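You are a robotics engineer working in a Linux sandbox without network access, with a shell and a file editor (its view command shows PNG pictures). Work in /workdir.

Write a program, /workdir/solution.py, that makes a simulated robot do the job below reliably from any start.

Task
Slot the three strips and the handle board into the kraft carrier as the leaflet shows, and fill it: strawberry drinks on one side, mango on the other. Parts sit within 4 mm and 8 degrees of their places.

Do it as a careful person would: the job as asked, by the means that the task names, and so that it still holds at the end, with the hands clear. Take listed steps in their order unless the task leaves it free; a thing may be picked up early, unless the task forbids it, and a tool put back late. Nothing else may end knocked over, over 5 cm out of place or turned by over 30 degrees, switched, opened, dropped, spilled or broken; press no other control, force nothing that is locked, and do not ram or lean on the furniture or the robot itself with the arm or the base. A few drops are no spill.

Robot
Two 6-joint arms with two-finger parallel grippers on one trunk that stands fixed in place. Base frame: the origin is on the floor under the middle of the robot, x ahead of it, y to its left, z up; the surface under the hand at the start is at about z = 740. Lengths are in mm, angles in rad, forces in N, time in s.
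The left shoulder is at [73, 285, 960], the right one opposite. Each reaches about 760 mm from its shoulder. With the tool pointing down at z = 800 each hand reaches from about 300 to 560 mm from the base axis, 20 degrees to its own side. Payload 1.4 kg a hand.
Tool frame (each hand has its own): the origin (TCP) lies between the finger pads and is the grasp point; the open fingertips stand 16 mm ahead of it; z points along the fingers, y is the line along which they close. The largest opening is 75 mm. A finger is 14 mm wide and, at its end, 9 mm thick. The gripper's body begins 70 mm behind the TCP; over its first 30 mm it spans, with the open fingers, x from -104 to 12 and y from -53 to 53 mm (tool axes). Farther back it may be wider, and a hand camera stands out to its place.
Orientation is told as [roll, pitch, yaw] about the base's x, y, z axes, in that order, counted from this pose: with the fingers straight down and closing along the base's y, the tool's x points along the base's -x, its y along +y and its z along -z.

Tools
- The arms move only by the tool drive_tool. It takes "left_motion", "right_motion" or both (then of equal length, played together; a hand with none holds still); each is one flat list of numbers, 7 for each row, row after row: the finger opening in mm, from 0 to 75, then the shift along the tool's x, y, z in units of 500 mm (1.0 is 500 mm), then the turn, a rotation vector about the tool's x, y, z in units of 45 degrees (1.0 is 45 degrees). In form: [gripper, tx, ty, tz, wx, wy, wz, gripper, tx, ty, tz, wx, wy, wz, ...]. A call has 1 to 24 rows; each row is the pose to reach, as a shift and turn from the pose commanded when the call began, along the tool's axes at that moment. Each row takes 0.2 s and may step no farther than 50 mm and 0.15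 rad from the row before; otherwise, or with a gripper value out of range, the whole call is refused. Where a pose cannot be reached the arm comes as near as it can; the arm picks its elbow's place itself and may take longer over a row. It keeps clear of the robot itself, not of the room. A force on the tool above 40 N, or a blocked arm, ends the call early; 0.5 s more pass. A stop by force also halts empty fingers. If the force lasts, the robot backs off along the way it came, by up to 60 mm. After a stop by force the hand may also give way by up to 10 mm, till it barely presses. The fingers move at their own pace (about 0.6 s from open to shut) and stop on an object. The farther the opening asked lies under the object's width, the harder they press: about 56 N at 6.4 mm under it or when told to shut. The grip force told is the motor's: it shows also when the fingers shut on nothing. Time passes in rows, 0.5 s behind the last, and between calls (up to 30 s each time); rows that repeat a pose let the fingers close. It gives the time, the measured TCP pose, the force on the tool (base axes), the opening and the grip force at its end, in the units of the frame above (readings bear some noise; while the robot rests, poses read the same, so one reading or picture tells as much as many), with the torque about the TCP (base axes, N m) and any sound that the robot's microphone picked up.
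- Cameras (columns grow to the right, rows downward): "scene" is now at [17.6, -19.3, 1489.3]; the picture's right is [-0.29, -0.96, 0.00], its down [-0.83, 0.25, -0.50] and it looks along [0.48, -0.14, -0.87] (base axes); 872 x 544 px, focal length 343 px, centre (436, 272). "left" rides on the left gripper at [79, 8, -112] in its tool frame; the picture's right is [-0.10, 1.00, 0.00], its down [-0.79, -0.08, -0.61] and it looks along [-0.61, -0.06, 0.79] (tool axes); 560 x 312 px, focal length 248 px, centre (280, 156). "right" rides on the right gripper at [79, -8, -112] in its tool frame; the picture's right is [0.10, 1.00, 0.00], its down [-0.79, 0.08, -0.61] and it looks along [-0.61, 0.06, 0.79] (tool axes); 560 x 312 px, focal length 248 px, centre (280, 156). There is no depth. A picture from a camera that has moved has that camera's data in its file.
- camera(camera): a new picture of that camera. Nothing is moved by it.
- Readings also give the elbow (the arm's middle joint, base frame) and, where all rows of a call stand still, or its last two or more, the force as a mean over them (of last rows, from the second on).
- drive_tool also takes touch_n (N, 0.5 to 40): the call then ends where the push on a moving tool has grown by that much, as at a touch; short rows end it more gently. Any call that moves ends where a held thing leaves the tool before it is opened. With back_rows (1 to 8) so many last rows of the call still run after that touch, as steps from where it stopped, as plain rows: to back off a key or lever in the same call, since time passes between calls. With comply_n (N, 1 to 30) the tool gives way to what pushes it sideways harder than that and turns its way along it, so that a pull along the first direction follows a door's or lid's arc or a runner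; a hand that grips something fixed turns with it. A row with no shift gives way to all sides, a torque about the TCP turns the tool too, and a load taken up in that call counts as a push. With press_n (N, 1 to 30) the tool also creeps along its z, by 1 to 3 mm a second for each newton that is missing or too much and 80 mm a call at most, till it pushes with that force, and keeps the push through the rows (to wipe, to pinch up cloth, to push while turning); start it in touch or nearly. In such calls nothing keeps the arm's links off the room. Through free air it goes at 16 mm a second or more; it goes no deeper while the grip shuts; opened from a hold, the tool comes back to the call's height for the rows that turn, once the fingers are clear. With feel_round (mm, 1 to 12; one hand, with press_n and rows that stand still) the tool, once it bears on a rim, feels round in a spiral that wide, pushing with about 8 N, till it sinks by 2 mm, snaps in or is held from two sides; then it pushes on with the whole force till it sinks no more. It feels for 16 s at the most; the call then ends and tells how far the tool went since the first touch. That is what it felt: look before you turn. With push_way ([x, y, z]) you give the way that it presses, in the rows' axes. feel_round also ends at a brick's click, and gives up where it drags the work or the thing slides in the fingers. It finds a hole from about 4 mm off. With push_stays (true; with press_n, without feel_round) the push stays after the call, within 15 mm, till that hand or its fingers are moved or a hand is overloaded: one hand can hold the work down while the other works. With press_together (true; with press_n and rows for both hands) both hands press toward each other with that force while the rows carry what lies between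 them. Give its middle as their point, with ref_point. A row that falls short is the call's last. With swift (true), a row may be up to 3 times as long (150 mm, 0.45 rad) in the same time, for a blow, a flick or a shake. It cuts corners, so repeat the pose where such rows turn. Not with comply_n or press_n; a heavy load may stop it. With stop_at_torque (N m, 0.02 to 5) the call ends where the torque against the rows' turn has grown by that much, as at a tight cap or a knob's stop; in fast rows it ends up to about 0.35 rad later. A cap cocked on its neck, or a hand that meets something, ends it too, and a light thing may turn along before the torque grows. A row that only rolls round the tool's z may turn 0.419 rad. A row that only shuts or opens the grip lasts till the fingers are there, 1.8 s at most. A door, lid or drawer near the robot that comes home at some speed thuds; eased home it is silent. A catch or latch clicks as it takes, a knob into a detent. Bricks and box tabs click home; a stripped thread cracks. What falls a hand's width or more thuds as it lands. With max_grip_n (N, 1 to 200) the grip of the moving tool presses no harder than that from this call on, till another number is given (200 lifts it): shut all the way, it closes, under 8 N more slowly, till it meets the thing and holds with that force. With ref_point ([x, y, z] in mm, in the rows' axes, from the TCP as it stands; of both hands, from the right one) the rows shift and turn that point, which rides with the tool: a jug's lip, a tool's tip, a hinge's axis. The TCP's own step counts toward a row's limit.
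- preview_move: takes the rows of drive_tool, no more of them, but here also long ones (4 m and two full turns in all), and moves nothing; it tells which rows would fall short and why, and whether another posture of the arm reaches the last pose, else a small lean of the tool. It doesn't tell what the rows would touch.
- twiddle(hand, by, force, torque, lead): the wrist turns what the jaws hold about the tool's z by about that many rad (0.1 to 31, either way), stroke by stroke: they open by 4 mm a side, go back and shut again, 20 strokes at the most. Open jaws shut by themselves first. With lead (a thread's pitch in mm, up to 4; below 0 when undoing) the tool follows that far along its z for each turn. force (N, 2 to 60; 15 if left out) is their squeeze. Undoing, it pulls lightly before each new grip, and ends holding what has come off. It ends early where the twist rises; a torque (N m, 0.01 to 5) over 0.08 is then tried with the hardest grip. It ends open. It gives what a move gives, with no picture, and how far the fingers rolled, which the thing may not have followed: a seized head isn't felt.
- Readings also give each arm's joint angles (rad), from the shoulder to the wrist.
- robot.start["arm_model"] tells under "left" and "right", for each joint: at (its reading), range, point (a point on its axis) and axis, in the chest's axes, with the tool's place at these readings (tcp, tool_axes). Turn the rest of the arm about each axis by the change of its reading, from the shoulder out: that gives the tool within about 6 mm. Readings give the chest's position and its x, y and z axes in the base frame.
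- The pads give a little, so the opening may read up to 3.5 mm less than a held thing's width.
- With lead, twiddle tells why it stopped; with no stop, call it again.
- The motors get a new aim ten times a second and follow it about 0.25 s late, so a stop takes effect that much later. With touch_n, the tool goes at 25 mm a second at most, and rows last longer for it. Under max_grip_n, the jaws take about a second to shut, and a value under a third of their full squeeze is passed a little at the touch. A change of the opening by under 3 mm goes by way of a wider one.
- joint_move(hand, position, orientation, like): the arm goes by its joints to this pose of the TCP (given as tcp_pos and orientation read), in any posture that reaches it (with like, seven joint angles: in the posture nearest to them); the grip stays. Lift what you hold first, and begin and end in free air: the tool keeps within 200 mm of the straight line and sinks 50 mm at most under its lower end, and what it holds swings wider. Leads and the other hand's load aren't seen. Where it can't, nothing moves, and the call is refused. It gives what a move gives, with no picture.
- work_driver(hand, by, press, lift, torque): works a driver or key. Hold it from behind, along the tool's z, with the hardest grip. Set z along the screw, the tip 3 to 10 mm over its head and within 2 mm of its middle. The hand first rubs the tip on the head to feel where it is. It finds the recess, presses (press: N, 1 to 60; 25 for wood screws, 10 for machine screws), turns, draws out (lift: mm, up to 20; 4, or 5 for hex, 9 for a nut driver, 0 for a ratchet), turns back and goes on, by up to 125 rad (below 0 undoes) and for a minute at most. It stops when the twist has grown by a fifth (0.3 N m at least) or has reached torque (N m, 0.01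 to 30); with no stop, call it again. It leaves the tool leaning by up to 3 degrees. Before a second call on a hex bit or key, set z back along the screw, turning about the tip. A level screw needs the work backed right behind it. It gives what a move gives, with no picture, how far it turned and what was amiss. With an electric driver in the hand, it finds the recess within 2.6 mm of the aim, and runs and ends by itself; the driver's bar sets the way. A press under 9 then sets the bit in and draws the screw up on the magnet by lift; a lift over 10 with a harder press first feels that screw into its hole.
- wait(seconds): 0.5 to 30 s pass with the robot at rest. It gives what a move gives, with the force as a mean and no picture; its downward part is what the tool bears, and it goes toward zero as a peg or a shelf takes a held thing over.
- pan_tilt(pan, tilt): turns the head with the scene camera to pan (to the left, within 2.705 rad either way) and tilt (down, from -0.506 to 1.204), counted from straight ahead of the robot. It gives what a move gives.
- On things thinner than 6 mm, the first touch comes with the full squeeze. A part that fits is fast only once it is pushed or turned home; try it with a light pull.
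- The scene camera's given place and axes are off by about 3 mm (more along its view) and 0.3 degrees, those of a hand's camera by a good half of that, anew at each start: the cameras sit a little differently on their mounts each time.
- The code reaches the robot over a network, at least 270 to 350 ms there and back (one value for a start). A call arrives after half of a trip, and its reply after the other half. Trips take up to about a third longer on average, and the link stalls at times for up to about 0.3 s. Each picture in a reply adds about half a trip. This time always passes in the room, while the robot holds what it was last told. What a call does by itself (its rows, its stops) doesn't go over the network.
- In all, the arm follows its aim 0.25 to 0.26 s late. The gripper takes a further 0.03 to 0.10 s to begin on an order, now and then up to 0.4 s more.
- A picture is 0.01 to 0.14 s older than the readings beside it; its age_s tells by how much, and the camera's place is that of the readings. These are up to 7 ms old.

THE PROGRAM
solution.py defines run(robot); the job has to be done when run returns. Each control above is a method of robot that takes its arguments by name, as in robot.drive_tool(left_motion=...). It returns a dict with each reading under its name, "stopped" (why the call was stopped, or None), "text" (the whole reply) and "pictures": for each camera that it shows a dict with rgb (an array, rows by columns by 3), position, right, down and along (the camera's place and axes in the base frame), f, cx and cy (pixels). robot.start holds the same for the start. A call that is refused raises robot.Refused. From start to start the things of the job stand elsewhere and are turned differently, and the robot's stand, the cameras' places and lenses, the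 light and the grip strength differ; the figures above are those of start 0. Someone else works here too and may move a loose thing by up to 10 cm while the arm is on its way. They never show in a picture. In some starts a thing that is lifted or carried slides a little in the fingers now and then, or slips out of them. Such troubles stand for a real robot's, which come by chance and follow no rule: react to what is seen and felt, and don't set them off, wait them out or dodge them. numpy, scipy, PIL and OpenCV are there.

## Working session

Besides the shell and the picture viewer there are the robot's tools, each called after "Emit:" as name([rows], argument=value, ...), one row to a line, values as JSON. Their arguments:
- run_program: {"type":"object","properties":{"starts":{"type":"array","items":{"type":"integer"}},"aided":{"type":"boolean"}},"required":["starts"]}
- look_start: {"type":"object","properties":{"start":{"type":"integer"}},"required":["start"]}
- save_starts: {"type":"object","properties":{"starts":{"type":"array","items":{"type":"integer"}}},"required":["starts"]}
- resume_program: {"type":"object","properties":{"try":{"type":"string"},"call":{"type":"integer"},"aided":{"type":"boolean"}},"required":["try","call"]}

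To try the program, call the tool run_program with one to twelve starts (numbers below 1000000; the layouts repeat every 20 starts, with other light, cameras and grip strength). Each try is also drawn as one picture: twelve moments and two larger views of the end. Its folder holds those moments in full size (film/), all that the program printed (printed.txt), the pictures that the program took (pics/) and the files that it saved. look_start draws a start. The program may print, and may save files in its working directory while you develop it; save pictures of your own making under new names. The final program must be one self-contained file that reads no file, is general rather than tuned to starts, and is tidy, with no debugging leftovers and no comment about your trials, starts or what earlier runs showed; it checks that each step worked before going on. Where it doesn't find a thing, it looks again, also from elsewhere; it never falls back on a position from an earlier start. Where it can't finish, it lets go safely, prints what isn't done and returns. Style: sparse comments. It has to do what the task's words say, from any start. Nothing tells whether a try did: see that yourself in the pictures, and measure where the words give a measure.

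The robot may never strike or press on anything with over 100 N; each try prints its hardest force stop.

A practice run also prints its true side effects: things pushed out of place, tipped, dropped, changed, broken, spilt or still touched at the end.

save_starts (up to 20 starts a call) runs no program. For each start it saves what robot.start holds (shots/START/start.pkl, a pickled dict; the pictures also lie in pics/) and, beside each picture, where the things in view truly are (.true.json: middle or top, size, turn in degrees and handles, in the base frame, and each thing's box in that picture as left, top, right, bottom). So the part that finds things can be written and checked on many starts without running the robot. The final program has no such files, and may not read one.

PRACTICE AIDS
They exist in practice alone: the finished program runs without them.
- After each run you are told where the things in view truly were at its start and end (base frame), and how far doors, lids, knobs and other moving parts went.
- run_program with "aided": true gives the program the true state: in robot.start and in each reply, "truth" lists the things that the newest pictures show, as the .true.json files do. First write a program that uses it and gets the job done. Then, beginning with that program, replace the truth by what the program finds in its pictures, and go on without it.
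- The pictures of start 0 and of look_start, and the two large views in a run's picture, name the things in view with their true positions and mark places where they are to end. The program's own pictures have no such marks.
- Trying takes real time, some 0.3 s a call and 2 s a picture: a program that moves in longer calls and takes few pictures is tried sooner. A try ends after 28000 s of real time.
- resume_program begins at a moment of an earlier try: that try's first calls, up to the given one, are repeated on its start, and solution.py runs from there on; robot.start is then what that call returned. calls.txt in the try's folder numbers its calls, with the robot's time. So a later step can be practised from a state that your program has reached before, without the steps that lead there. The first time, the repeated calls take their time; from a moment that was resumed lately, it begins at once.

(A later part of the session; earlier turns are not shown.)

```bash
cd /workdir; ls; wc -l src/*.py; cat mk.sh; cat dev/harness.py; cat dev/e9.py
```

```text
__pycache__
dev
mk.sh
old
pics
runs
shots
solution.py
src
start0
tmp
  172 src/arm.py
   56 src/chain.py
  209 src/find.py
   55 src/geom.py
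   27 src/head.py
  310 src/job.py
  235 src/plan.py
  213 src/scout.py
  195 src/shapes.py
  237 src/table.py
  252 src/vis.py
   84 src/world.py
 2045 total
#!/bin/bash
cd /workdir; cat src/{head,geom,chain,vis,shapes,world,arm,find,table,scout,plan,job}.py "$@" > solution.py; python -m py_compile solution.py


import pickle, time, os, sys, traceback
np.set_printoptions(suppress=True, precision=1, linewidth=200)
LOG, PICS = open('trace.txt', 'w'), []
def say(*a): print(*a, file=LOG, flush=True)
def name(job, b):
    for k, v in vars(job).items():
        if k in ('parts','cards'): continue
        if v is b: return k
        if isinstance(v, list) and any(x is b for x in v) and k != 'things': return k[:-1] + str([x is b for x in v].index(True))
    for k, v in job.bottles.items():
        if b in v: return k[0] + str(v.index(b))
    return 'fingers'
def six(d): return '[%.2f %.2f %.2f | %.1f %.1f %.1f]' % (*d[:3], *np.degrees(d[3:]))
class Spy:
    def __init__(s, r): s.r, s.start, s.Refused, s.n, s.last = r, r.start, r.Refused, 0, None
    def __getattr__(s, k):
        def f(**a):
            o = getattr(s.r, k)(**a); s.n += 1; s.last = o
            if k == 'camera': s.pic = o
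            elif o['stopped'] or 'out of reach' in o['text']:
                say('   !!', s.n, o['stopped'], [l for l in o['text'].split('\n') if 'reach' in l]); print('call', s.n, 'stopped:', o['stopped'])
            return o
        return f
FITS = []
def spy(cls, fn, after):
    old = getattr(cls, fn)
    def f(*a, **k):
        r = old(*a, **k); after(r, *a, **k); return r
    setattr(cls, fn, f)
def before(cls, fn, pre):
    old = getattr(cls, fn)
    def f(*a, **k):
        pre(*a, **k); return old(*a, **k)
    setattr(cls, fn, f)
_refine, _search = refine, search
def refine(*a, **k):
    f = _refine(*a, **k); FITS.append(f); return f
def search(*a, **k):
    n = len(FITS); f = _search(*a, **k); del FITS[n:]; FITS.append(f); return f
def on_look(v, job, arm=None, **k):
    o = job.robot.pic; hand = arm.hand if arm else 'scene'
    v.entry = dict(pic=o['pictures'][hand], hand=hand, truth=o.get('truth'), call=job.robot.n); PICS.append(v.entry); snap(job, v)
    say(' look', len(PICS) - 1, hand, 'call', job.robot.n)
def snap(job, v):
    v.entry.update(T=v.camera.T, free=np.packbits(v.free), things=[(name(job, b), b.T) for b in job.things if b.known], arms=[(a.T, a.width) for a in job.arms])
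_measure = Station.measure
def measure(job, v, b, *a, **k):
    FITS.clear(); T0 = inverse(v.camera.T) @ b.T; ok = _measure(job, v, b, *a, **k); snap(job, v)
    m = pose(b.shape.middle) if b.shape else np.eye(4)
    say('    ', name(job, b), 'ok' if ok else 'none' if ok is None else 'FAIL', ' '.join('%.2f/%d' % (f.share, f.count) for f in FITS), six(unstep(inverse(T0 @ m) @ inverse(v.camera.T) @ b.T @ m)) if ok else '')
    return ok
Station.measure = measure
spy(Station, 'look', on_look)
_locate = Station.locate
def locate(job, v, *a, **k):
    FITS.clear(); T0 = v.camera.T; ok = _locate(job, v, *a, **k); snap(job, v)
    say('     locate', 'ok' if ok else 'FAIL', ' '.join('%.2f/%d' % (f.share, f.count) for f in FITS), six(unstep(inverse(T0) @ v.camera.T))); return ok
Station.locate = locate
spy(Job, 'unsure', lambda r, *a: say('   unsure %.2f' % r))
spy(Station, 'travel', lambda r, j, arm, goal: say(' travel', arm.hand, goal[:3, 3], 'yaw %.0f tilt %.0f' % (np.degrees(np.arctan2(-goal[0, 1], goal[1, 1])), -np.degrees(np.arcsin(goal[2, 0]))), 'miss %.1f' % arm.miss(goal)))
spy(Arm, 'slide', lambda r, arm, goal, *a, **k: say('  slide', arm.hand, goal[:3, 3], 'err', arm.T[:3, 3] - goal[:3, 3], '%.1f°' % np.degrees(np.linalg.norm(unstep(inverse(goal) @ arm.T)[3:])), 'F', arm.robot.last[arm.hand + '_wrist_force'], 'w', arm.width))
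spy(Arm, 'jaws', lambda r, arm, w, **k: say('  jaws', arm.hand, w, '->', arm.width))
spy(Job, 'off', lambda r, j, p, s: p.parent is j.carrier or say('   off', six(r)))
JOINTS=[]
_follow=Arm.follow
def follow(arm,path,free=True,**k):
    x=arm.belief.x; e=dict(hand=arm.hand,read0=arm.read.copy(),aim0=arm.aim.copy(),q0=arm.q,path=np.array(path),off=x[arm.offset]+x[arm.play],lash=x[arm.lash],band=arm.band(path[-1]),free=free,load=arm.load is not None)
    r=_follow(arm,path,free,**k); e.update(read1=arm.read.copy(),aim1=arm.aim.copy(),sent=arm.sent,q1=arm.q,call=arm.robot.n); JOINTS.append(e); return r
Arm.follow=follow
before(Arm,'send',lambda arm,aims,**k: setattr(arm,'sent',np.array(aims)))
def checkpoint(job):
    r = job.robot
    for x in (job, *job.arms): x.robot = None
    shapes = [b.shape for b in job.things]
    for b in job.things: b.shape = [k for k in ('CARRIER', 'RACK', 'STAND', 'LEAFLET', 'STRIP', 'BOARD', 'BOTTLE') if globals()[k] is b.shape][0]
    class P(pickle.Pickler):
        def persistent_id(s, o): return o.__name__ if isinstance(o, type) and globals().get(o.__name__) is o and o.__module__.startswith('<') else None
    P(open('state%d.pkl' % r.n, 'wb')).dump((job, r.start))
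    for b, s in zip(job.things, shapes): b.shape = s
    for x in (job, *job.arms): x.robot = r
    say('CHECKPOINT', r.n, 'time', r.last and r.last.get('time'), 'cpu %.0f' % time.process_time())
def restore(path, robot):
    class U(pickle.Unpickler):
        def persistent_load(s, k): return globals()[k]
    job, robot.start = U(open(path, 'rb')).load()
    for b in job.things: b.shape = globals()[b.shape]
    for x in (job, *job.arms): x.robot = robot
    return job
def finish(job):
    for e in PICS: e['pic'] = dict(e['pic'], rgb=cv2.imencode('.png', e['pic']['rgb'][..., :3])[1])
    pickle.dump(PICS, open('pics.pkl', 'wb')); pickle.dump(JOINTS, open('joints.pkl', 'wb'))
    for a in job.arms: say(a.hand, 'offset', job.belief.x[a.offset] * 1e3, 'lash %.1f' % (job.belief.x[a.lash] * 1e3), 'friction', a.friction * 10)
_restore=restore
def restore(path, robot):
    s=robot.start; job=_restore(path,robot); return job
before(Job,'advance',lambda j: checkpoint(j))
before(Job,'pick',lambda j,p,a,G,*r: say('==== PICK',name(j,p),a.hand,p.T[:3,3]))
before(Job,'insert',lambda j,a,p,seat: say('==== INSERT',name(j,p),a.hand,seat[:3,3]))
_print=print
def print(*a,**k):
    _print(*a,**k)
    if not k and a[0].startswith('Looking'): say('TROUBLE',a[1])
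def run(robot):
    job=Job(Spy(robot))
    try:
        job.work(); print('seated',sum(map(job.seated,job.parts)))
    except Exception as e:
        say(traceback.format_exc()); print('CRASH',repr(e)[:100])
    finish(job)
```

```bash
cd /workdir; cat src/head.py src/geom.py src/chain.py src/vis.py
```

```text
"""Builds the drinks carrier (three strips, the handle board) and fills it with strawberry and mango drinks.

Things are found by fitting their edges to the pictures. A Kalman filter ties these fits to the arms' joint
readings, so that every part can be lined up by eye before it is lowered. Lengths are in mm, angles in rad.
"""
import heapq
from functools import cached_property

import cv2
import numpy as np
from scipy.optimize import linear_sum_assignment
from scipy.spatial.transform import Rotation

TABLE = 740.0
CARD, FLOOR, RIM = 2.5, 4.0, 50.0
SLOTS_X = (-43.0, 0.0, 43.0)
CELLS_X, CELLS_Y = (-65.2, -21.5, 21.5, 65.2), 22.0
RACK_Y = (-45.0, 0.0, 45.0)
NEAR, FAR = (150, -560), (720, 400)
FLAVOURS = ('strawberry', 'mango')
STATES = 160
DOWN = np.diag([-1.0, 1.0, -1.0])
X, Y, Z = np.eye(3)


class Trouble(Exception):
    pass


def turn(v):
    return Rotation.from_rotvec(np.asarray(v, float)).as_matrix()


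def turn_vector(R):
    return Rotation.from_matrix(R).as_rotvec()


def pose(p=(0, 0, 0), R=np.eye(3)):
    T = np.eye(4)
    T[:3, :3], T[:3, 3] = R, p
    return T


def inverse(T):
    return pose(-T[:3, :3].T @ T[:3, 3], T[:3, :3].T)


def apply(T, P):
    return np.asarray(P, float) @ T[:3, :3].T + T[:3, 3]


def flat(x, y, yaw, z=TABLE):
    return pose((x, y, z), turn(Z * yaw))


def step(d):
    return pose(d[:3], turn(d[3:]))


def unstep(T):
    return np.r_[T[:3, 3], turn_vector(T[:3, :3])]


def yaw_of(T):
    return float(np.arctan2(T[1, 0], T[0, 0]))


def wrap(a, period=2 * np.pi):
    return (a + period / 2) % period - period / 2


def unit(v):
    return v / np.maximum(np.linalg.norm(v, axis=-1, keepdims=True), 1e-9)


def raised(T, height):
    return pose(Z * height) @ T


def hand_pose(p, yaw, tilt=0.0, roll=0.0):
    """Fingers down and closing across the heading yaw; tilt points them forward along it."""
    return pose(p, Rotation.from_euler('ZYX', [yaw, -tilt, roll]).as_matrix() @ DOWN)


class Chain:
    """Kinematics of one arm, for many postures at once."""

    def __init__(self, start, hand):
        model = start['arm_model'][hand]
        self.used = [i for i, a in enumerate(model['axis']) if np.linalg.norm(a) > .5]
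        chest = pose(start['chest position'], Rotation.from_matrix(np.transpose(start['chest axes'])).as_matrix())
        self.at = np.array(model['at'])[self.used]
        self.low, self.high = np.array(model['range'])[self.used].T
        self.points = apply(chest, np.array(model['point'])[self.used])
        self.axes = unit(np.array(model['axis'])[self.used]) @ chest[:3, :3].T
        self.tool = chest @ pose(model['tcp'], Rotation.from_matrix(np.transpose(model['tool_axes'])).as_matrix())

    def frames(self, q):
        """Tool poses, and a point on and the direction of each joint's axis."""
        q = np.atleast_2d(q)
        T, points, axes = np.tile(np.eye(4), (len(q), 1, 1)), [], []
        for p, a, angle in zip(self.points, self.axes, (q - self.at).T):
            points.append(T[:, :3, :3] @ p + T[:, :3, 3])
            axes.append(T[:, :3, :3] @ a)
            K = np.cross(np.eye(3), a)
            S = np.tile(np.eye(4), (len(q), 1, 1))
            S[:, :3, :3] += np.sin(angle)[:, None, None] * K + (1 - np.cos(angle))[:, None, None] * (K @ K)
            S[:, :3, 3] = p - S[:, :3, :3] @ p
            T = T @ S
        return T @ self.tool, np.stack(points, 1), np.stack(axes, 1)

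    def forward(self, q):
        return self.frames(q)[0][0]

    def solve(self, goals, seed=None, offset=0.0):
        """Joint angles for the poses, and how far inside the joints' ranges each lies (below 0: out of reach)."""
        goals = np.reshape(goals, (-1, 4, 4))
        if seed is None:
            q = np.tile([0, .6, 1.3, 1.0, np.pi / 2, 0], (len(goals), 1))
            way = goals[:, :3, 3] - 170 * goals[:, :3, 2] - 44 * goals[:, :3, 0] - self.points[0]
            bearing = np.arctan2(way[:, 1], way[:, 0])
            q[:, 0] = bearing * self.axes[0, 2]
            q[:, 5] = wrap(np.arctan2(-goals[:, 0, 1], goals[:, 1, 1]) - bearing) * -self.axes[0, 2]
        else:
            q = np.array(np.broadcast_to(seed, (len(goals), 6)))
        for _ in range(30):
            T, points, axes = self.frames(q)
            miss = np.c_[goals[:, :3, 3] - T[:, :3, 3],
                         200 * turn_vector(goals[:, :3, :3] @ T[:, :3, :3].transpose(0, 2, 1))]
            if np.abs(miss).max() < .01:
                break
            Jt = np.concatenate([np.cross(axes, T[:, None, :3, 3] - points), 200 * axes], 2)
            d = np.linalg.solve(Jt @ Jt.transpose(0, 2, 1) + 30 * np.eye(6), Jt @ miss[..., None])[..., 0]
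            q = np.clip(q + d / np.maximum(1, np.abs(d).max(1, keepdims=True) / .4), self.low - .1, self.high + .1)
            q[:, 2] = np.maximum(q[:, 2], .32)
        read = q - offset
        room = np.minimum(np.minimum(read - self.low, self.high - read).min(1), (read[:, 2] - .4) / 2)
        return q, np.where(np.abs(miss).max(1) < .3, room, -1)


class Prism:
    """Outlines in the frame's xy plane, drawn out from z0 to z1."""

    def __init__(self, loops, z0, z1, frame=np.eye(4)):
        self.loops = [np.array(l, float) for l in loops]
        self.a = np.vstack(self.loops)
        self.b = np.vstack([np.roll(l, -1, 0) for l in self.loops])
        self.z0, self.z1, self.frame = z0, z1, frame

    def edges(self, levels=None, uprights=True):
        lift = lambda P, z: np.c_[P, np.full(len(P), z)]
        E = [np.stack([lift(self.a, z), lift(self.b, z)], 1) for z in levels or (self.z0, self.z1)]
        if uprights:
            E.append(np.stack([lift(self.a, self.z0), lift(self.a, self.z1)], 1))
        return apply(self.frame, np.vstack(E))

    def hides(self, eye, P):
        back = inverse(self.frame)
        P, eye = apply(back, P), apply(back, eye)
        d = eye - P
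        d[np.abs(d[:, 2]) < 1e-6, 2] = 1e-6
        t = np.sort(np.c_[self.z0 + .02 - P[:, 2], self.z1 - .02 - P[:, 2]] / d[:, 2:], 1)
        t0, t1 = np.maximum(t[:, 0], .4 / np.linalg.norm(d, axis=1)), np.minimum(t[:, 1], 1)
        out = np.zeros(len(P), bool)
        k = np.flatnonzero(t1 > t0)
        s, u = P[k, :2] + d[k, :2] * t0[k, None], d[k, :2] * (t1 - t0)[k, None]
        e = self.b - self.a
        w = self.a[None] - s[:, None]
        den = u[:, None, 0] * e[:, 1] - u[:, None, 1] * e[:, 0]
        den[np.abs(den) < 1e-12] = 1e-12
        along = (w[..., 0] * e[:, 1] - w[..., 1] * e[:, 0]) / den
        across = (w[..., 0] * u[:, None, 1] - w[..., 1] * u[:, None, 0]) / den
        cut = (across >= 0) & (across < 1) & (along > 0)
        out[k] = (cut & (along < 1)).any(1) | (cut.sum(1) % 2 == 1)
        return out


def rectangle(w, d, x=0.0, y=0.0):
    return [(x - w / 2, y - d / 2), (x + w / 2, y - d / 2), (x + w / 2, y + d / 2), (x - w / 2, y + d / 2)]


def pieces(edges, counts):
    """Cuts each edge into about so many pieces; gives their middles and (shortened) half spans."""
    n = np.rint(counts).astype(int)
    which = np.repeat(np.arange(len(edges)), n)
    k = np.arange(len(which)) - np.repeat(np.cumsum(n) - n, n)
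    span = (edges[which, 1] - edges[which, 0]) / n[which, None]
    return edges[which, 0] + span * (k[:, None] + .5), span * .4


def hidden(eye, P, bodies):
    """Which of the points one of the bodies, each a shape and its pose, hides from the eye."""
    out = np.zeros(len(P), bool)
    for shape, T in bodies:
        back = inverse(T)
        e, Q = apply(back, eye), apply(back, P)
        near = ~out & (np.linalg.norm(np.cross(unit(Q - e), shape.middle - e), axis=1) < shape.radius)
        if near.any():
            out[near] = shape.hides(e, Q[near])
    return out


def camera_pose(pic):
    R = np.array([pic['right'], pic['down'], pic['along']], float).T
    return pose(pic['position'], Rotation.from_matrix(R).as_matrix())


class View:
    """A picture, its camera's pose T, and the mask of the pixels that the robot itself doesn't cover."""

    def __init__(self, pic, camera=None):
        self.camera, self.T = camera, camera.T if camera else camera_pose(pic)
        self.f, self.c = pic['f'], np.array([pic['cx'], pic['cy']]) - .5
        self.rgb = np.ascontiguousarray(pic['rgb'][..., :3])
        self.tone = np.sqrt(self.rgb.astype(np.float32) + 8) * 22
        self.size = np.array(self.rgb.shape[1::-1])
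        self.free = np.ones(self.rgb.shape[:2], np.uint8)

    def pixels(self, P):
        C = apply(inverse(self.T), P)
        return C[..., :2] / np.maximum(C[..., 2:], 1.0) * self.f + self.c

    def rays(self, U):
        U = np.atleast_2d(U)
        return unit(np.c_[(U - self.c) / self.f, np.ones(len(U))] @ self.T[:3, :3].T)

    def on_level(self, U, z):
        d = self.rays(U)
        return self.T[:3, 3] + d * ((z - self.T[2, 3]) / np.minimum(d[:, 2], -1e-3))[:, None]

    def sample(self, image, U):
        flat_ = U.reshape(-1, U.shape[-2], 2).astype(np.float32)
        out = cv2.remap(image, flat_[..., 0], flat_[..., 1], cv2.INTER_LINEAR, borderMode=cv2.BORDER_REPLICATE)
        return out.reshape(U.shape[:-1] + image.shape[2:])

    def open_at(self, U):
        inside = ((U > 2) & (U < self.size - 3)).all(-1)
        I = np.clip(np.rint(U), 0, self.size - 1).astype(int)
        return inside & (self.free[I[..., 1], I[..., 0]] > 0)

    def cover(self, hulls=(), balls=(), rim=2):
        covered, back = np.zeros_like(self.free), inverse(self.T)
        for hull in hulls:
            if apply(back, hull)[:, 2].min() > 15:
                cv2.fillConvexPoly(covered, cv2.convexHull(np.rint(self.pixels(hull)).astype(np.int32)), 1)
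        for ball in balls:
            depth = apply(back, ball[:3])[2]
            if depth > ball[3] + 15:
                cv2.circle(covered, tuple(int(u) for u in self.pixels(ball[:3])), int(ball[3] * self.f / depth), 1, -1)
        self.free &= 1 - cv2.dilate(covered, np.ones((2 * rim + 1,) * 2))

    def marks(self, shape, T, others=(), piece=7.0):
        """Short visible pieces of the shape's edges: middles and half spans in the shape's frame."""
        E = shape.edges(apply(inverse(T), self.T[:3, 3]))
        depth = apply(inverse(self.T) @ T, E)[..., 2]
        size = np.linalg.norm(np.diff(self.pixels(apply(T, E)), axis=1)[:, 0], axis=1)
        keep = (depth.min(1) > 5) & (size > 1.5)
        mid, half = pieces(E[keep], np.clip(size[keep] / piece, 1, 60))
        P = apply(T, np.vstack([mid - half, mid + half]))
        ok = self.open_at(self.pixels(P))
        ok[ok] = ~hidden(self.T[:3, 3], P[ok], [(shape, T), *others])
        ok = ok.reshape(2, -1).all(0)
        return mid[ok], half[ok]

    def normals(self, T, mid, half):
        U = self.pixels(apply(T, mid))
        t = self.pixels(apply(T, mid + half)) - U
        return U, t, unit(t[:, ::-1] * [-1, 1])

    def edge_profiles(self, U, t, n, reach):
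        """Edge strength across each mark, in half pixels from -reach to reach."""
        s = np.arange(-2 * reach - 1, 2 * reach + 2) / 2
        grid = U[:, None, None] + np.linspace(-1, 1, 5)[:, None, None] * t[:, None, None] + s[:, None] * n[:, None, None]
        colour = self.sample(self.tone, grid).mean(1)
        colour = cv2.GaussianBlur(colour, (5, 1), .9)
        g = colour[:, 2:] - colour[:, :-2]
        grey = g.mean(-1, keepdims=True)
        strength = np.sqrt(grey[..., 0] ** 2 + 1.5 * ((g - grey) ** 2).sum(-1))
        return strength * self.open_at(grid[:, 2, 1:-1])

    def jacobian(self, T, mid, n):
        M = inverse(self.T) @ T
        C = apply(M, mid)
        g = np.c_[n, -(n * C[:, :2]).sum(1) / C[:, 2]] * (self.f / C[:, 2:]) @ M[:3, :3]
        return np.c_[g, np.cross(mid, g)]

    @cached_property
    def slopes(self):
        """For each of twelve directions, a map of how clear an edge across it is."""
        soft, maps = cv2.GaussianBlur(self.tone, (0, 0), .7), []
        gx, gy = (cv2.Sobel(soft, cv2.CV_32F, a, 1 - a) / 8 for a in (1, 0))
        for a in np.arange(12) * np.pi / 12:
            on = np.linalg.norm(gx * np.cos(a) + gy * np.sin(a), axis=2)
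            off = np.linalg.norm(gy * np.cos(a) - gx * np.sin(a), axis=2)
            g = np.maximum(on - 1.5 * off, 0).astype(np.float32)
            g = cv2.dilate(g / (g + 12), np.ones((2, 2)))
            maps.append(cv2.GaussianBlur(g - cv2.blur(g, (15, 15)), (0, 0), 1.0))
        return np.array(maps)

    @cached_property
    def tints(self):
        """Maps of how much each pixel looks like strawberry pink, mango orange, brown card or wood, the table."""
        r, g, b = np.moveaxis(np.log(cv2.GaussianBlur(self.rgb, (0, 0), .6).astype(np.float32) + 12), 2, 0)
        over = lambda v, low, high: np.clip((v - low) / (high - low), 0, 1)
        return {'strawberry': over(r - g, .4, .65) * over(b - g, -.02, .1),
                'mango': over(r - b, .85, 1.15) * over(g - b, .45, .65),
                'brown': over(r - g, 0, .08) * over(g - b, 0, .1),
                'table': over(g - r, .03, .12) * over(g - b, -.05, .02)}

    def halved(self):
        """The same view with half as many pixels each way."""
        small = View(dict(rgb=cv2.pyrDown(self.rgb), f=self.f / 2, cx=self.c[0] / 2 + .5, cy=self.c[1] / 2 + .5), self.camera)
        small.T, small.free = self.T, self.free[::2, ::2]
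        return small


def peaks(strength, reach, keep=6):
    a, b, c = strength[:, :-2], strength[:, 1:-1], strength[:, 2:]
    height = np.where((b > a) & (b >= c) & (a > 0) & (c > 0), b, 0)
    where = (np.arange(1, strength.shape[1] - 1) + .5 * (a - c) / np.minimum(a - 2 * b + c, -1e-6)) / 2 - reach
    best = np.argsort(-height, 1)[:, :keep]
    height = np.take_along_axis(height, best, 1)
    return np.where(height > 0, np.take_along_axis(where, best, 1), 1e3), height ** 2 / (height ** 2 + 36)


class Fit:
    """A fitted pose; share is the part of its count edge marks that met an edge, info and pull feed the filter."""

    def __init__(self, T, score=-1e3, share=0.0, count=0, info=None, pull=None):
        self.T, self.score, self.share, self.count, self.info, self.pull = T, score, share, count, info, pull
        self.rough = False


def refine(view, shape, T, prior, root, others=(), reaches=(5, 3, 2)):
    """Fits the pose T to the picture's edges; root's columns are the one-sigma steps from prior."""
    weight = np.linalg.pinv(root)
    for reach in reaches:
        mid, half = view.marks(shape, T, others)
        if len(mid) < 4:
            return Fit(T)
        U, t, n = view.normals(T, mid, half)
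        S, W = peaks(view.edge_profiles(U, t, n, reach), reach, min(6, 2 * reach))
        J, away = view.jacobian(T, mid, n), unstep(inverse(prior) @ T)
        A, x0, x = J @ root, weight @ away, np.zeros(root.shape[1])
        for sigma in np.geomspace(reach * .4, .5, 8):
            r = S - (A @ x)[:, None]
            like = W * np.exp(-.5 * (r / sigma) ** 2)
            like /= like.sum(1, keepdims=True) + .15
            sure, k = like.sum(1), .4 / sigma ** 2
            x += np.linalg.solve(k * A.T @ (A * sure[:, None]) + np.eye(len(x)), k * A.T @ (like * r).sum(1) - x0 - x)
        T = T @ step(root @ x)
    hit = (W * np.exp(-.5 * ((S - (A @ x)[:, None]) / .6) ** 2)).max(1)
    info = k * J.T @ (J * sure[:, None])
    return Fit(T, hit.sum() - .3 * len(hit) - .5 * ((x0 + x) ** 2).sum(), hit.mean(), len(hit),
               info, k * J.T @ (like * S).sum(1) + info @ away)


def search(view, shape, T, root, others=(), tries=6):
    """Like refine, but tries poses all over the range that root allows wherever that is wider than a few pixels."""
    mid, half = view.marks(shape, T, others)
    if len(mid) < 6:
        return Fit(T)
    some = np.linspace(0, len(mid) - 1, min(len(mid), 220)).astype(int)
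    U, _, n = view.normals(T, mid[some], half[some])
    A = np.stack([view.jacobian(T, mid[some], np.tile(e, (len(U), 1))) for e in np.eye(2)], 1) @ root
    _, sizes, axes = np.linalg.svd((A * n[..., None]).sum(1) / np.sqrt(len(U)), full_matrices=False)
    if sizes[0] < 1.3:
        return refine(view, shape, T, T, root, others)
    pitch = 1.4
    while np.prod(2 * np.floor(3.3 * sizes / pitch) + 1) > 1.2e5:
        pitch *= 1.1
    x = np.stack(np.meshgrid(*(np.arange(-k, k + 1) * pitch / max(size, 1e-6) for size, k in
                               zip(sizes, np.floor(3.3 * sizes / pitch)))), -1).reshape(-1, 6)
    x = x[(x ** 2).sum(1) < 14]
    maps = view.slopes * view.free
    maps[:, [0, -1]] = maps[:, :, [0, -1]] = 0
    kind = np.rint(np.arctan2(n[:, 1], n[:, 0]) / np.pi * 12).astype(int) % 12
    scores, shifts = -.0015 * (x ** 2).sum(1), (x @ axes).astype(np.float32)
    for k, u, a in zip(kind, U.astype(np.float32) + .5, A.astype(np.float32)):
        column, row = (np.clip(shifts @ a[i] + u[i], 0, view.size[i] - 1).astype(np.int32) for i in (0, 1))
        scores += maps[k][row, column] / len(U)
    fits = [refine(view, shape, T, T, root, others)]
    for _ in range(tries):
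        i = scores.argmax()
        if scores[i] > -1:
            fits.append(refine(view, shape, T @ step(root @ shifts[i]), T, root, others))
        scores[np.linalg.norm((x - x[i]) * sizes, axis=1) < max(3.5, 1.5 * pitch)] = -1
    best = max(fits, key=lambda fit: fit.score)
    best.rough = True
    return best
```

```bash
cd /workdir; cat src/shapes.py src/world.py src/arm.py
```

```text
def slab(a, b, c, at=(0, 0, 0), rounded=0.0):
    """A collision box with full sizes a, b, c, standing on the point at; its upright edges may be rounded."""
    return np.r_[at[0], at[1], at[2] + c / 2, a / 2 - rounded, b / 2 - rounded, c / 2, rounded]


def gap(shape, T, P):
    """Distances of points from the slabs of a shape at T."""
    d = np.abs(apply(inverse(T), P)[:, None] - shape.slabs[:, :3]) - shape.slabs[:, 3:6]
    sideways = np.linalg.norm(np.maximum(d[..., :2], 0), axis=-1) - shape.slabs[:, 6]
    return np.hypot(np.maximum(sideways, 0), np.maximum(d[..., 2], 0)).min(1)


def beads(line, spacing, radius=0.0):
    line, out = np.array(line, float), []
    for a, b in zip(line, line[1:]):
        out.append(np.linspace(a, b, int(np.linalg.norm(b - a) / spacing) + 1, endpoint=False))
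    out = np.vstack(out + [line[-1]])
    return np.c_[out, np.full(len(out), radius)]


class Shape:
    """Solids that hide, edges to be seen, slabs to keep clear of and balls that stand for it when it is carried."""

    def __init__(self, solids, edges, slabs=(), balls=None):
        self.solids, self.lines, self.slabs, self.balls = solids, np.vstack(edges), np.array(slabs), balls
        self.skin = corners = self.lines.reshape(-1, 3)
        self.middle = (corners.min(0) + corners.max(0)) / 2
        self.radius = np.linalg.norm(corners - self.middle, axis=1).max() + 1
        if len(slabs):
            reach = self.slabs[:, 3:6] + self.slabs[:, 6:] * (1, 1, 0)
            low, high = (self.slabs[:, :3] - reach).min(0), (self.slabs[:, :3] + reach).max(0)
            self.box = (low + high) / 2, (high - low) / 2

    def depth(self, R):
        """How far the shape reaches below its origin, when turned by each of R."""
        return -(R[:, 2] @ self.skin.T).min(1)

    def edges(self, eye):
        return self.lines

    def hides(self, eye, P):
        return np.any([np.zeros(len(P), bool)] + [s.hides(eye, P) for s in self.solids], 0)


class Bottle(Shape):
    profile = np.array([(0, 17.2), (1.5, 18.5), (4, 19.1), (58, 19.2), (62, 18.6), (66, 17), (70, 14.6), (74, 11.5),
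                        (79.3, 11.5), (79.4, 12.4), (84, 12.4)])

    def __init__(self):
        rings = [self.ring(z) for z in (19.6, 55.6, 79.4, 84)]
        super().__init__([], [np.stack([r, np.roll(r, 1, 0)], 1) for r in rings],
                         [slab(38, 38, 65, rounded=19), slab(32, 32, 72, rounded=16), slab(25, 25, 84, rounded=12.5)],
                         beads([(0, 0, 15), (0, 0, 65)], 12, 21))
        self.middle, self.radius = Z * 42, 47
        self.body = np.vstack([self.ring(z, 32) for z in self.profile[:8, 0]])
        self.skin = np.vstack([self.ring(z) for z in (0, 4, 58, 84)])

    def ring(self, z, n=16):
        a = np.arange(n) * 2 * np.pi / n
        r = np.interp(z, *self.profile.T) * (1 + 3.3 / n ** 2)
        return np.c_[r * np.cos(a), r * np.sin(a), np.full(n, z)]

    def edges(self, eye):
        ahead = unit(self.middle - eye)
        side = unit(np.cross(ahead, (.1, .2, 1)))
        d = self.body - eye
        shadow = 1e3 * np.c_[d @ side, d @ np.cross(ahead, side)] / np.maximum(d @ ahead, 1)[:, None]
        rim = self.body[cv2.convexHull(shadow.astype(np.float32), returnPoints=False)[:, 0]]
        rim = np.stack([rim, np.roll(rim, 1, 0)], 1)
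        return np.vstack([self.lines, rim[rim[..., 2].max(1) < self.profile[7, 0]]])

    def hides(self, eye, P):
        d = unit(eye - P)
        nearest = ((self.middle - P) * d).sum(1, keepdims=True)
        t = np.maximum(nearest + np.linspace(-46, 46, 40), 1)
        Q = P[:, None] + t[..., None] * d[:, None]
        return (np.hypot(Q[..., 0], Q[..., 1]) < np.interp(Q[..., 2], *self.profile.T, 0, 0) - .5).any(1)


class Group(Shape):
    def __init__(self, parts):
        super().__init__([], [apply(T, shape.lines) for shape, T in parts], parts[0][0].slabs)
        self.parts = parts

    def edges(self, eye):
        return np.vstack([apply(T, shape.edges(apply(inverse(T), eye))) for shape, T in self.parts])

    def hides(self, eye, P):
        return hidden(eye, P, self.parts)


def card(half_outline, slabs, holes=()):
    """A piece of card that stands on its lower edge, its length along x."""
    outline = half_outline + [(-x, z) for x, z in half_outline[::-1]]
    solid = Prism([outline, *holes], -CARD / 2, CARD / 2, pose(R=turn(X * np.pi / 2)))
    return Shape([solid], [solid.edges()], slabs, beads([(x, 0, z) for x, z in outline + outline[:1]], 10, 2))


def carrier_shape():
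    outer, inner = rectangle(178, 91), rectangle(172.2, 85.3)
    walls = Prism([outer, inner], 0, RIM)
    ribs = Prism([rectangle(3, 5.5, x + a, y) for x in SLOTS_X for a in (-3.25, 3.25) for y in (-40.25, 40.25)], FLOOR, 44)
    edges = [walls.edges([RIM], False), Prism([outer], 0, RIM).edges([0]), Prism([inner], FLOOR, RIM).edges([FLOOR])]
    slabs = [slab(178, 91, FLOOR), *(slab(184, 6, RIM, (0, y, 0)) for y in (-45.6, 45.6)),
             *(slab(6, 97, RIM, (x, 0, 0)) for x in (-89.1, 89.1))]
    return Shape([walls, ribs], edges, slabs)


def block_shape(a, b, c):
    solid = Prism([rectangle(a, b)], 0, c)
    return Shape([solid], [solid.edges()], [slab(a, b, c)])


def trunk_shape():
    plate = Prism([rectangle(238, 850, 37)], 700, 858)
    bases = [slab(84, 130, 915, (60, y, 0), 42) for y in (-300, 300)]
    return Shape([plate], [plate.edges()], [slab(110, 110, 1600, rounded=55), slab(238, 860, 852, (37, 0, 0)), *bases])


def leaflet_shape():
    solid = Prism([rectangle(420, 305, 0, 152.5)], -1, 0, pose(R=turn(X * np.pi / 3)))
    steps = [slab(420, 200 - .56 * z, 15, (0, 100 + .28 * z, z)) for z in range(0, 270, 15)]
    return Shape([solid], [solid.edges([0], False)], steps + [slab(1500, 40, 500, (0, 225, 0))])


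def slot(x, depth):
    return [(x - 4.7, 0), (x - 1.65, 4), (x - 1.65, depth), (x + 1.65, depth), (x + 1.65, 4), (x + 4.7, 0)]


CARRIER, RACK, STAND, LEAFLET = carrier_shape(), block_shape(104, 121, 16), block_shape(187, 33, 17), leaflet_shape()
BOTTLE, TRUNK = Bottle(), trunk_shape()
STRIP = card([(40.7, 0), (42.2, 2), (42.2, 54), (4.7, 54), (1.65, 50), (1.65, 23)], [slab(84, CARD, 54)])
HOLE = [(24.7 + 10 * np.cos(a), 84 + 10 * np.sin(a)) for a in np.linspace(-np.pi / 2, np.pi / 2, 5)]
BOARD = card(slot(0, 24)[3:] + slot(43, 24) + [(83.5, 0), (85, 2), (85, 54), (60, 54), (48, 108)],
             [slab(170, CARD, 54), slab(120, CARD, 72), slab(112, CARD, 90), slab(104, CARD, 108)],
             [HOLE + [(-x, z) for x, z in HOLE[::-1]]])

# A finger in the tool frame, y counted outward from its pad: what its camera sees of it, and its sections along z.
FINGER_BACK = np.array([(7.2, 1.7, 14.3), (7.17, 4.69, -1.79), (7.43, 6.64, -13.93), (7.8, 9.87, -22.79),
                        (7.8, 13.66, -31.8), (7.91, 20.72, -48.95)])
FINGER_PAD = np.array([(7.2, 1.7, 14.3), (5.32, 0, 14.69), (-4.65, -.13, 14.34), (-17.36, -.36, -1.69),
                       (-28.84, .4, -14.86), (-42.29, 1.32, -29.87)])
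FINGER_CUTS = np.array([[(x, y, z) for x in (near, far) for y in (inner, outer)] for z, near, far, inner, outer in
                        [(15, 6, -5, 0, 2), (-1, 7, -22, 0, 4.7), (-14, 7.5, -35, 0, 6.7), (-29, 8, -50, 1, 13),
                         (-44, 8, -91, 2, 19), (-62, 8, -91, 3, 23)]], float)
WRIST = np.array([(-44, 0, -125, 42), (25, 0, -115, 25), (55, 0, -125, 25), (91, 0, -128, 30)])


def both_fingers(points, width):
    points = points + Y * width / 2
    return np.concatenate([points, points * (1, -1, 1)])


def finger_shape(width):
    return Shape([], [both_fingers(np.stack([line[:-1], line[1:]], 1), width) for line in (FINGER_BACK, FINGER_PAD)])


def hand_hulls(width):
    fingers = both_fingers(np.concatenate([FINGER_CUTS[:-1], FINGER_CUTS[1:]], 1), width)
    return [*fingers, np.array([(x, y, z) for x in (-104, 12) for y in (-57, 57) for z in (-65, -100)], float)]


def hand_balls(width):
    stout = FINGER_CUTS.copy()
    stout[1:4, 2:, 0] -= 8
    stout[0, 1::2, 1] += 2
    finger = np.vstack([beads(stout[:, k], 6)[:, :3] for k in range(4)])
    fingers = both_fingers(finger, width)
    body = [(x, y, -82, 20) for x in np.linspace(-88, -4, 4) for y in np.linspace(-40, 40, 4)]
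    return np.vstack([np.c_[fingers, np.zeros(len(fingers))], body, WRIST])


def hand_bulk(width):
    body = [(x, y, -78, 36) for x in (-76, -16) for y in (-30, 30)]
    fingers = both_fingers(np.array([(-5, 2, 0), (-18, 8, -32), (-50, 8, -45)]), width)
    return np.vstack([body, np.c_[fingers, [16, 25, 25] * 2], WRIST])


def guard_balls():
    """What the robot itself keeps clear of its trunk and shoulders."""
    fingers = both_fingers(FINGER_CUTS[[0, 2, 4, 5]].reshape(-1, 3), 75)
    return np.vstack([np.c_[fingers, np.full(len(fingers), 15)], (85, -7, -121, 26), (85, 7, -121, 26), WRIST[0]])


def carried(T, balls):
    """The balls as each of the poses T carries them."""
    P = balls[:, :3] @ T[:, :3, :3].transpose(0, 2, 1) + T[:, None, :3, 3]
    return np.dstack([P, np.broadcast_to(balls[:, 3], P.shape[:2])])


def apart(a, b):
    """The least distance between two sets of balls, for each pair of sets."""
    return (np.linalg.norm(a[:, :, None, :3] - b[:, None, :, :3], axis=-1) - a[:, :, None, 3] - b[:, None, :, 3]).min((1, 2))


class Belief:
    """A Kalman filter over everything that is uncertain: joints, camera mounts and the poses of things."""

    def __init__(self):
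        self.x, self.P, self.bodies = np.zeros(STATES), np.zeros((STATES, STATES)), []
        self.used = 0

    def reserve(self, sigma):
        block = np.arange(self.used, self.used + len(sigma))
        self.used += len(sigma)
        self.P[block, block] = np.square(sigma)
        return block

    def learn(self, J, info, pull, floor=0.0):
        """Takes in a measurement of J @ error, given in information form."""
        S = J @ self.P @ J.T + floor
        K = self.P @ J.T @ np.linalg.inv(np.eye(len(J)) + info @ S)
        self.x += K @ pull
        self.P -= K @ info @ J @ self.P
        self.P = (self.P + self.P.T) / 2
        for body in self.bodies:
            body.local = body.local @ step(self.x[body.block])
            self.x[body.block] = 0


def sigmas(x, y, z, roll, pitch, yaw):
    """Millimetres and degrees as one vector of mm and rad."""
    return np.r_[x, y, z, np.radians([roll, pitch, yaw])]


def carry(T):
    """Maps a small step of a frame to the step of a frame that rides on it at T."""
    A, Rt = np.zeros((6, 6)), T[:3, :3].T
    A[:3, :3] = A[3:, 3:] = Rt
    A[:3, 3:] = Rt @ np.cross(T[:3, 3], np.eye(3))
    return A


def spread_of(*sizes, about=np.eye(4)):
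    """The covariance of a pose that is unsure by so many mm and degrees along and round the axes of about."""
    A = carry(inverse(about)) * sigmas(*sizes)
    return A @ A.T


class Body:
    """An uncertain pose, on its own or riding on a parent (a hand or another body)."""

    def __init__(self, belief, shape=None):
        self.belief, self.shape, self.block = belief, shape, belief.reserve(np.zeros(6))
        self.parent, self.local, self.known = None, np.eye(4), False
        belief.bodies.append(self)

    @property
    def T(self):
        return self.parent.T @ self.local if self.parent else self.local

    def jacobian(self):
        J = carry(self.local) @ self.parent.jacobian() if self.parent else np.zeros((6, STATES))
        J[:, self.block] += np.eye(6)
        return J

    def against(self, other):
        return self.jacobian() - carry(inverse(other.T) @ self.T) @ other.jacobian()

    def put(self, T, spread, parent=None):
        self.parent, self.local, self.known = parent, T, True
        self.belief.P[self.block] = self.belief.P[:, self.block] = 0
        self.loosen(spread)

    def loosen(self, spread):
        self.belief.P[np.ix_(self.block, self.block)] += spread

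    def hand_to(self, parent):
        F = np.eye(STATES)
        F[self.block] = self.against(parent) if parent else self.jacobian()
        self.parent, self.local = parent, inverse(parent.T) @ self.T if parent else self.T
        self.belief.P = F @ self.belief.P @ F.T

    def tie(self, other, T, sigma):
        """Learns that this body is at T on the other one."""
        info = np.diag(1 / np.square(sigma))
        self.belief.learn(self.against(other), info, info @ unstep(inverse(self.T) @ other.T @ T))


class Arm:
    """One arm: where its hand truly is, and moves that make up for the friction in its joints."""
    OFFSET, PLAY = np.array([22, 18, 18, 32, 30, 50]) * 1e-3, np.array([2, 3, 3, 3, 3, 4]) * 1e-3
    GUARD = guard_balls()

    def __init__(self, robot, belief, hand):
        self.robot, self.belief, self.hand = robot, belief, hand
        self.side = 1 if hand == 'left' else -1
        self.chain, self.grip, self.ahead = Chain(robot.start, hand), 75.0, []
        self.load, self.span, self.setbacks = None, 0.0, 0
        self.rest = hand_pose((235, 410 * self.side, 985), .4 * self.side, .1)
        self.offset = belief.reserve(self.OFFSET)
        self.play, self.lash = belief.reserve(self.PLAY), belief.reserve([.003])[0]
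        self.friction = np.ones(6)
        self.read, self.flank, self.cached = np.array(robot.start[hand + '_joint angles'])[self.chain.used], 0.0, None
        self.note(robot.start)
        self.aim = self.read.copy()
        self.mount = inverse(self.chain.forward(self.read)) @ camera_pose(robot.start['pictures'][hand])
        self.camera, self.fingers = Body(belief), Body(belief)
        self.fingers.put(np.eye(4), 0, self)
        self.camera.put(self.mount, spread_of(1.5, 1.5, 1.8, .17, .17, .17), self)

    @property
    def q(self):
        x = self.belief.x
        return self.read + x[self.offset] + x[self.play] - np.eye(6)[0] * x[self.lash] * self.flank

    def bearing(self, T):
        return np.arctan2(*(T[:3, 3] - self.chain.points[0])[1::-1])

    def as_read(self, q):
        return np.asarray(q) - self.belief.x[self.offset]

    def frames(self):
        q = self.q
        if self.cached is None or (self.cached[0] != q).any():
            self.cached = q, [part[0] for part in self.chain.frames(q)]
        return self.cached[1]

    @property
    def T(self):
        return self.frames()[0]

    def jacobian(self):
        T, points, axes = self.frames()
        joints = np.vstack([(np.cross(axes, T[:3, 3] - points) @ T[:3, :3]).T, (axes @ T[:3, :3]).T])
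        J = np.zeros((6, STATES))
        J[:, self.offset] = J[:, self.play] = joints
        J[:, self.lash] = -joints[:, 0] * self.flank
        return J

    def bulk(self, q):
        """Balls (x, y, z, radius) round the links and the hand, for each posture."""
        T, points, _ = self.chain.frames(q)
        links = [points[:, i] + (points[:, i + 1] - points[:, i]) * t
                 for i, n in enumerate((1, 4, 4, 1, 1)) for t in np.arange(n) / n]
        hand = carried(T, hand_bulk(self.width))
        return np.concatenate([np.dstack([np.stack(links, 1), np.full((len(T), len(links)), 48)]), hand], 1)

    def unsettle(self, amount):
        """Forgets part of what is known of the joints' play."""
        keep, belief = np.exp(-.5 * amount ** 2), self.belief
        belief.x[self.play] *= keep
        belief.P[self.play] *= keep
        belief.P[:, self.play] *= keep
        belief.P[self.play, self.play] += (1 - keep ** 2) * self.PLAY ** 2

    def doubt(self, share):
        self.belief.P[self.offset, self.offset] += (share * self.OFFSET) ** 2

    def note_pose(self, T):
        read = self.chain.solve(T, self.read)[0][0]
        moved, self.read = read - self.read, read
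        self.flank = np.clip(self.flank + moved[0] / .0035, -1, 1)
        self.unsettle(np.linalg.norm(moved) / .5 + min(.2, 40 * np.abs(moved).max()))

    def note(self, reply):
        R = Rotation.from_euler('xyz', reply[self.hand + '_orientation']).as_matrix()
        self.note_pose(pose(reply[self.hand + '_tcp_pos'], R @ DOWN))
        self.width = reply[self.hand + '_gripper_width']

    def leeway(self, q):
        """How much nearer to the robot's own body the hand may come, for each posture."""
        T, points, _ = self.chain.frames(self.as_read(q))
        balls = carried(T, self.GUARD)
        trunk = gap(TRUNK, np.eye(4), balls[..., :3].reshape(-1, 3)).reshape(len(T), -1)
        shoulder = np.linalg.norm(balls[..., :3] - points[:, 1:2], axis=2) - 42
        return (np.minimum(trunk, shoulder) - balls[..., 3]).min(1)

    def solve(self, goals):
        """True joint angles for the poses, and the room that is left to the joints' limits and the robot's body."""
        q, room = self.chain.solve(goals, offset=self.belief.x[self.offset])
        room[room > 0] = np.minimum(room[room > 0], (self.leeway(q)[room > 0] - 2) / 70)
        return q, room

    def send(self, aims, **options):
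        """Commands rows of joint angles; returns whether they ran through."""
        for first in range(0, len(aims), 24):
            part, back = aims[first:first + 24], inverse(self.chain.forward(self.aim))
            rows = [[self.grip, *unstep(back @ T) / np.repeat([500, np.pi / 4], 3)] for T in self.chain.frames(part)[0]]
            reply = self.robot.drive_tool(**{self.hand + '_motion': np.ravel(rows).tolist()}, **options)
            self.note(reply)
            self.aim = part[-1].copy()
            if reply['stopped'] or 'out of reach' in reply['text']:
                self.aim = self.read.copy()
                return False
        return True

    def paced(self, aims):
        """The same rows, with more put in wherever a step is too long for one row."""
        aims = np.vstack([self.aim, aims])
        T, out = self.chain.frames(aims)[0], []
        for a, b, A, B in zip(aims, aims[1:], T, T[1:]):
            d = unstep(inverse(A) @ B)
            n = int(max(np.linalg.norm(d[:3]) / 45, np.linalg.norm(d[3:]) / .14)) + 1
            out.append(np.linspace(a, b, n + 1)[1:])
        return np.vstack(out)

    def band(self, q):
        """How far each joint stays behind its aim; the shoulder's friction grows with the arm's reach."""
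        T, points, _ = self.chain.frames(q)
        reach = np.linalg.norm((T[0, :3, 3] - 130 * T[0, :3, 2] - points[0, 1])[:2])
        return self.friction * np.array([4, .039 * max(reach, 170), 7.3, 5, 7.5, 7.5]) * 1e-3

    def follow(self, path, free=True, **options):
        """Runs along true joint angles; each joint's aim leads it by its dead band."""
        start, lash, x = self.read, abs(self.belief.x[self.lash]), self.belief.x
        last, way, aims, band = self.q, np.zeros(6), [], self.band(path[-1])
        rest = start + np.clip(self.aim - start, -band, band)
        for q in path:
            moving = np.abs(q - last) > .0009
            last, way = np.where(moving, q, last), np.where(moving, np.sign(q - last), way)
            aim = last - x[self.offset] - x[self.play] + way * (band + np.eye(6)[0] * lash)
            aims.append(np.where(way == 0, rest, aim))
        if not self.send(self.paced(aims), **options):
            return False
        if free:
            lead = self.aim - self.read
            ran = (np.abs(self.read - start) > .003) & (way != 0)
            miss = np.where(ran, lead - way * band, lead - np.clip(lead, -1.3 * band, 1.3 * band))
            small = np.clip(miss, -.005, .005)
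            self.aim -= miss - .7 * small
            self.friction = np.clip(self.friction + .06 * way * small * ran / band, .7, 1.5)
        return True

    def slide(self, goal, pace=25.0, **options):
        """Moves the hand along a straight line, pace mm to the row."""
        T = self.T
        d = unstep(inverse(T) @ goal)
        rows = int(max(np.linalg.norm(d[:3]) / pace, np.linalg.norm(d[3:]) / .08)) + 1
        t = np.linspace(0, 1, rows + 1 + (rows > 1))[1:]
        poses = np.array([T @ step(d * s) for s in .5 * t + .25 * (1 - np.cos(np.pi * t))])
        return self.follow(self.chain.solve(poses, self.q)[0], **options)

    def miss(self, goal, point=(0, 0, 0), rise=1.0):
        """How far the point of the hand, and things 40 mm round it, are from the goal; height counts rise times."""
        shift = (apply(goal, point) - apply(self.T, point)) * (1, 1, rise)
        return np.hypot(np.linalg.norm(shift), 40 * np.linalg.norm(turn_vector(goal[:3, :3].T @ self.T[:3, :3])))

    def settle(self, goal, within, point=(0, 0, 0), rise=1.0):
        for _ in range(4):
            if self.miss(goal, point, rise) < within or not self.slide(goal):
                break

    def jaws(self, opening, **options):
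        self.grip = float(opening)
        self.send(self.aim[None], **options)

    def holding(self):
        return max(self.span - 6, .45) < self.width < self.span + max(2.5, min(40 - self.span, self.span / 2))
```

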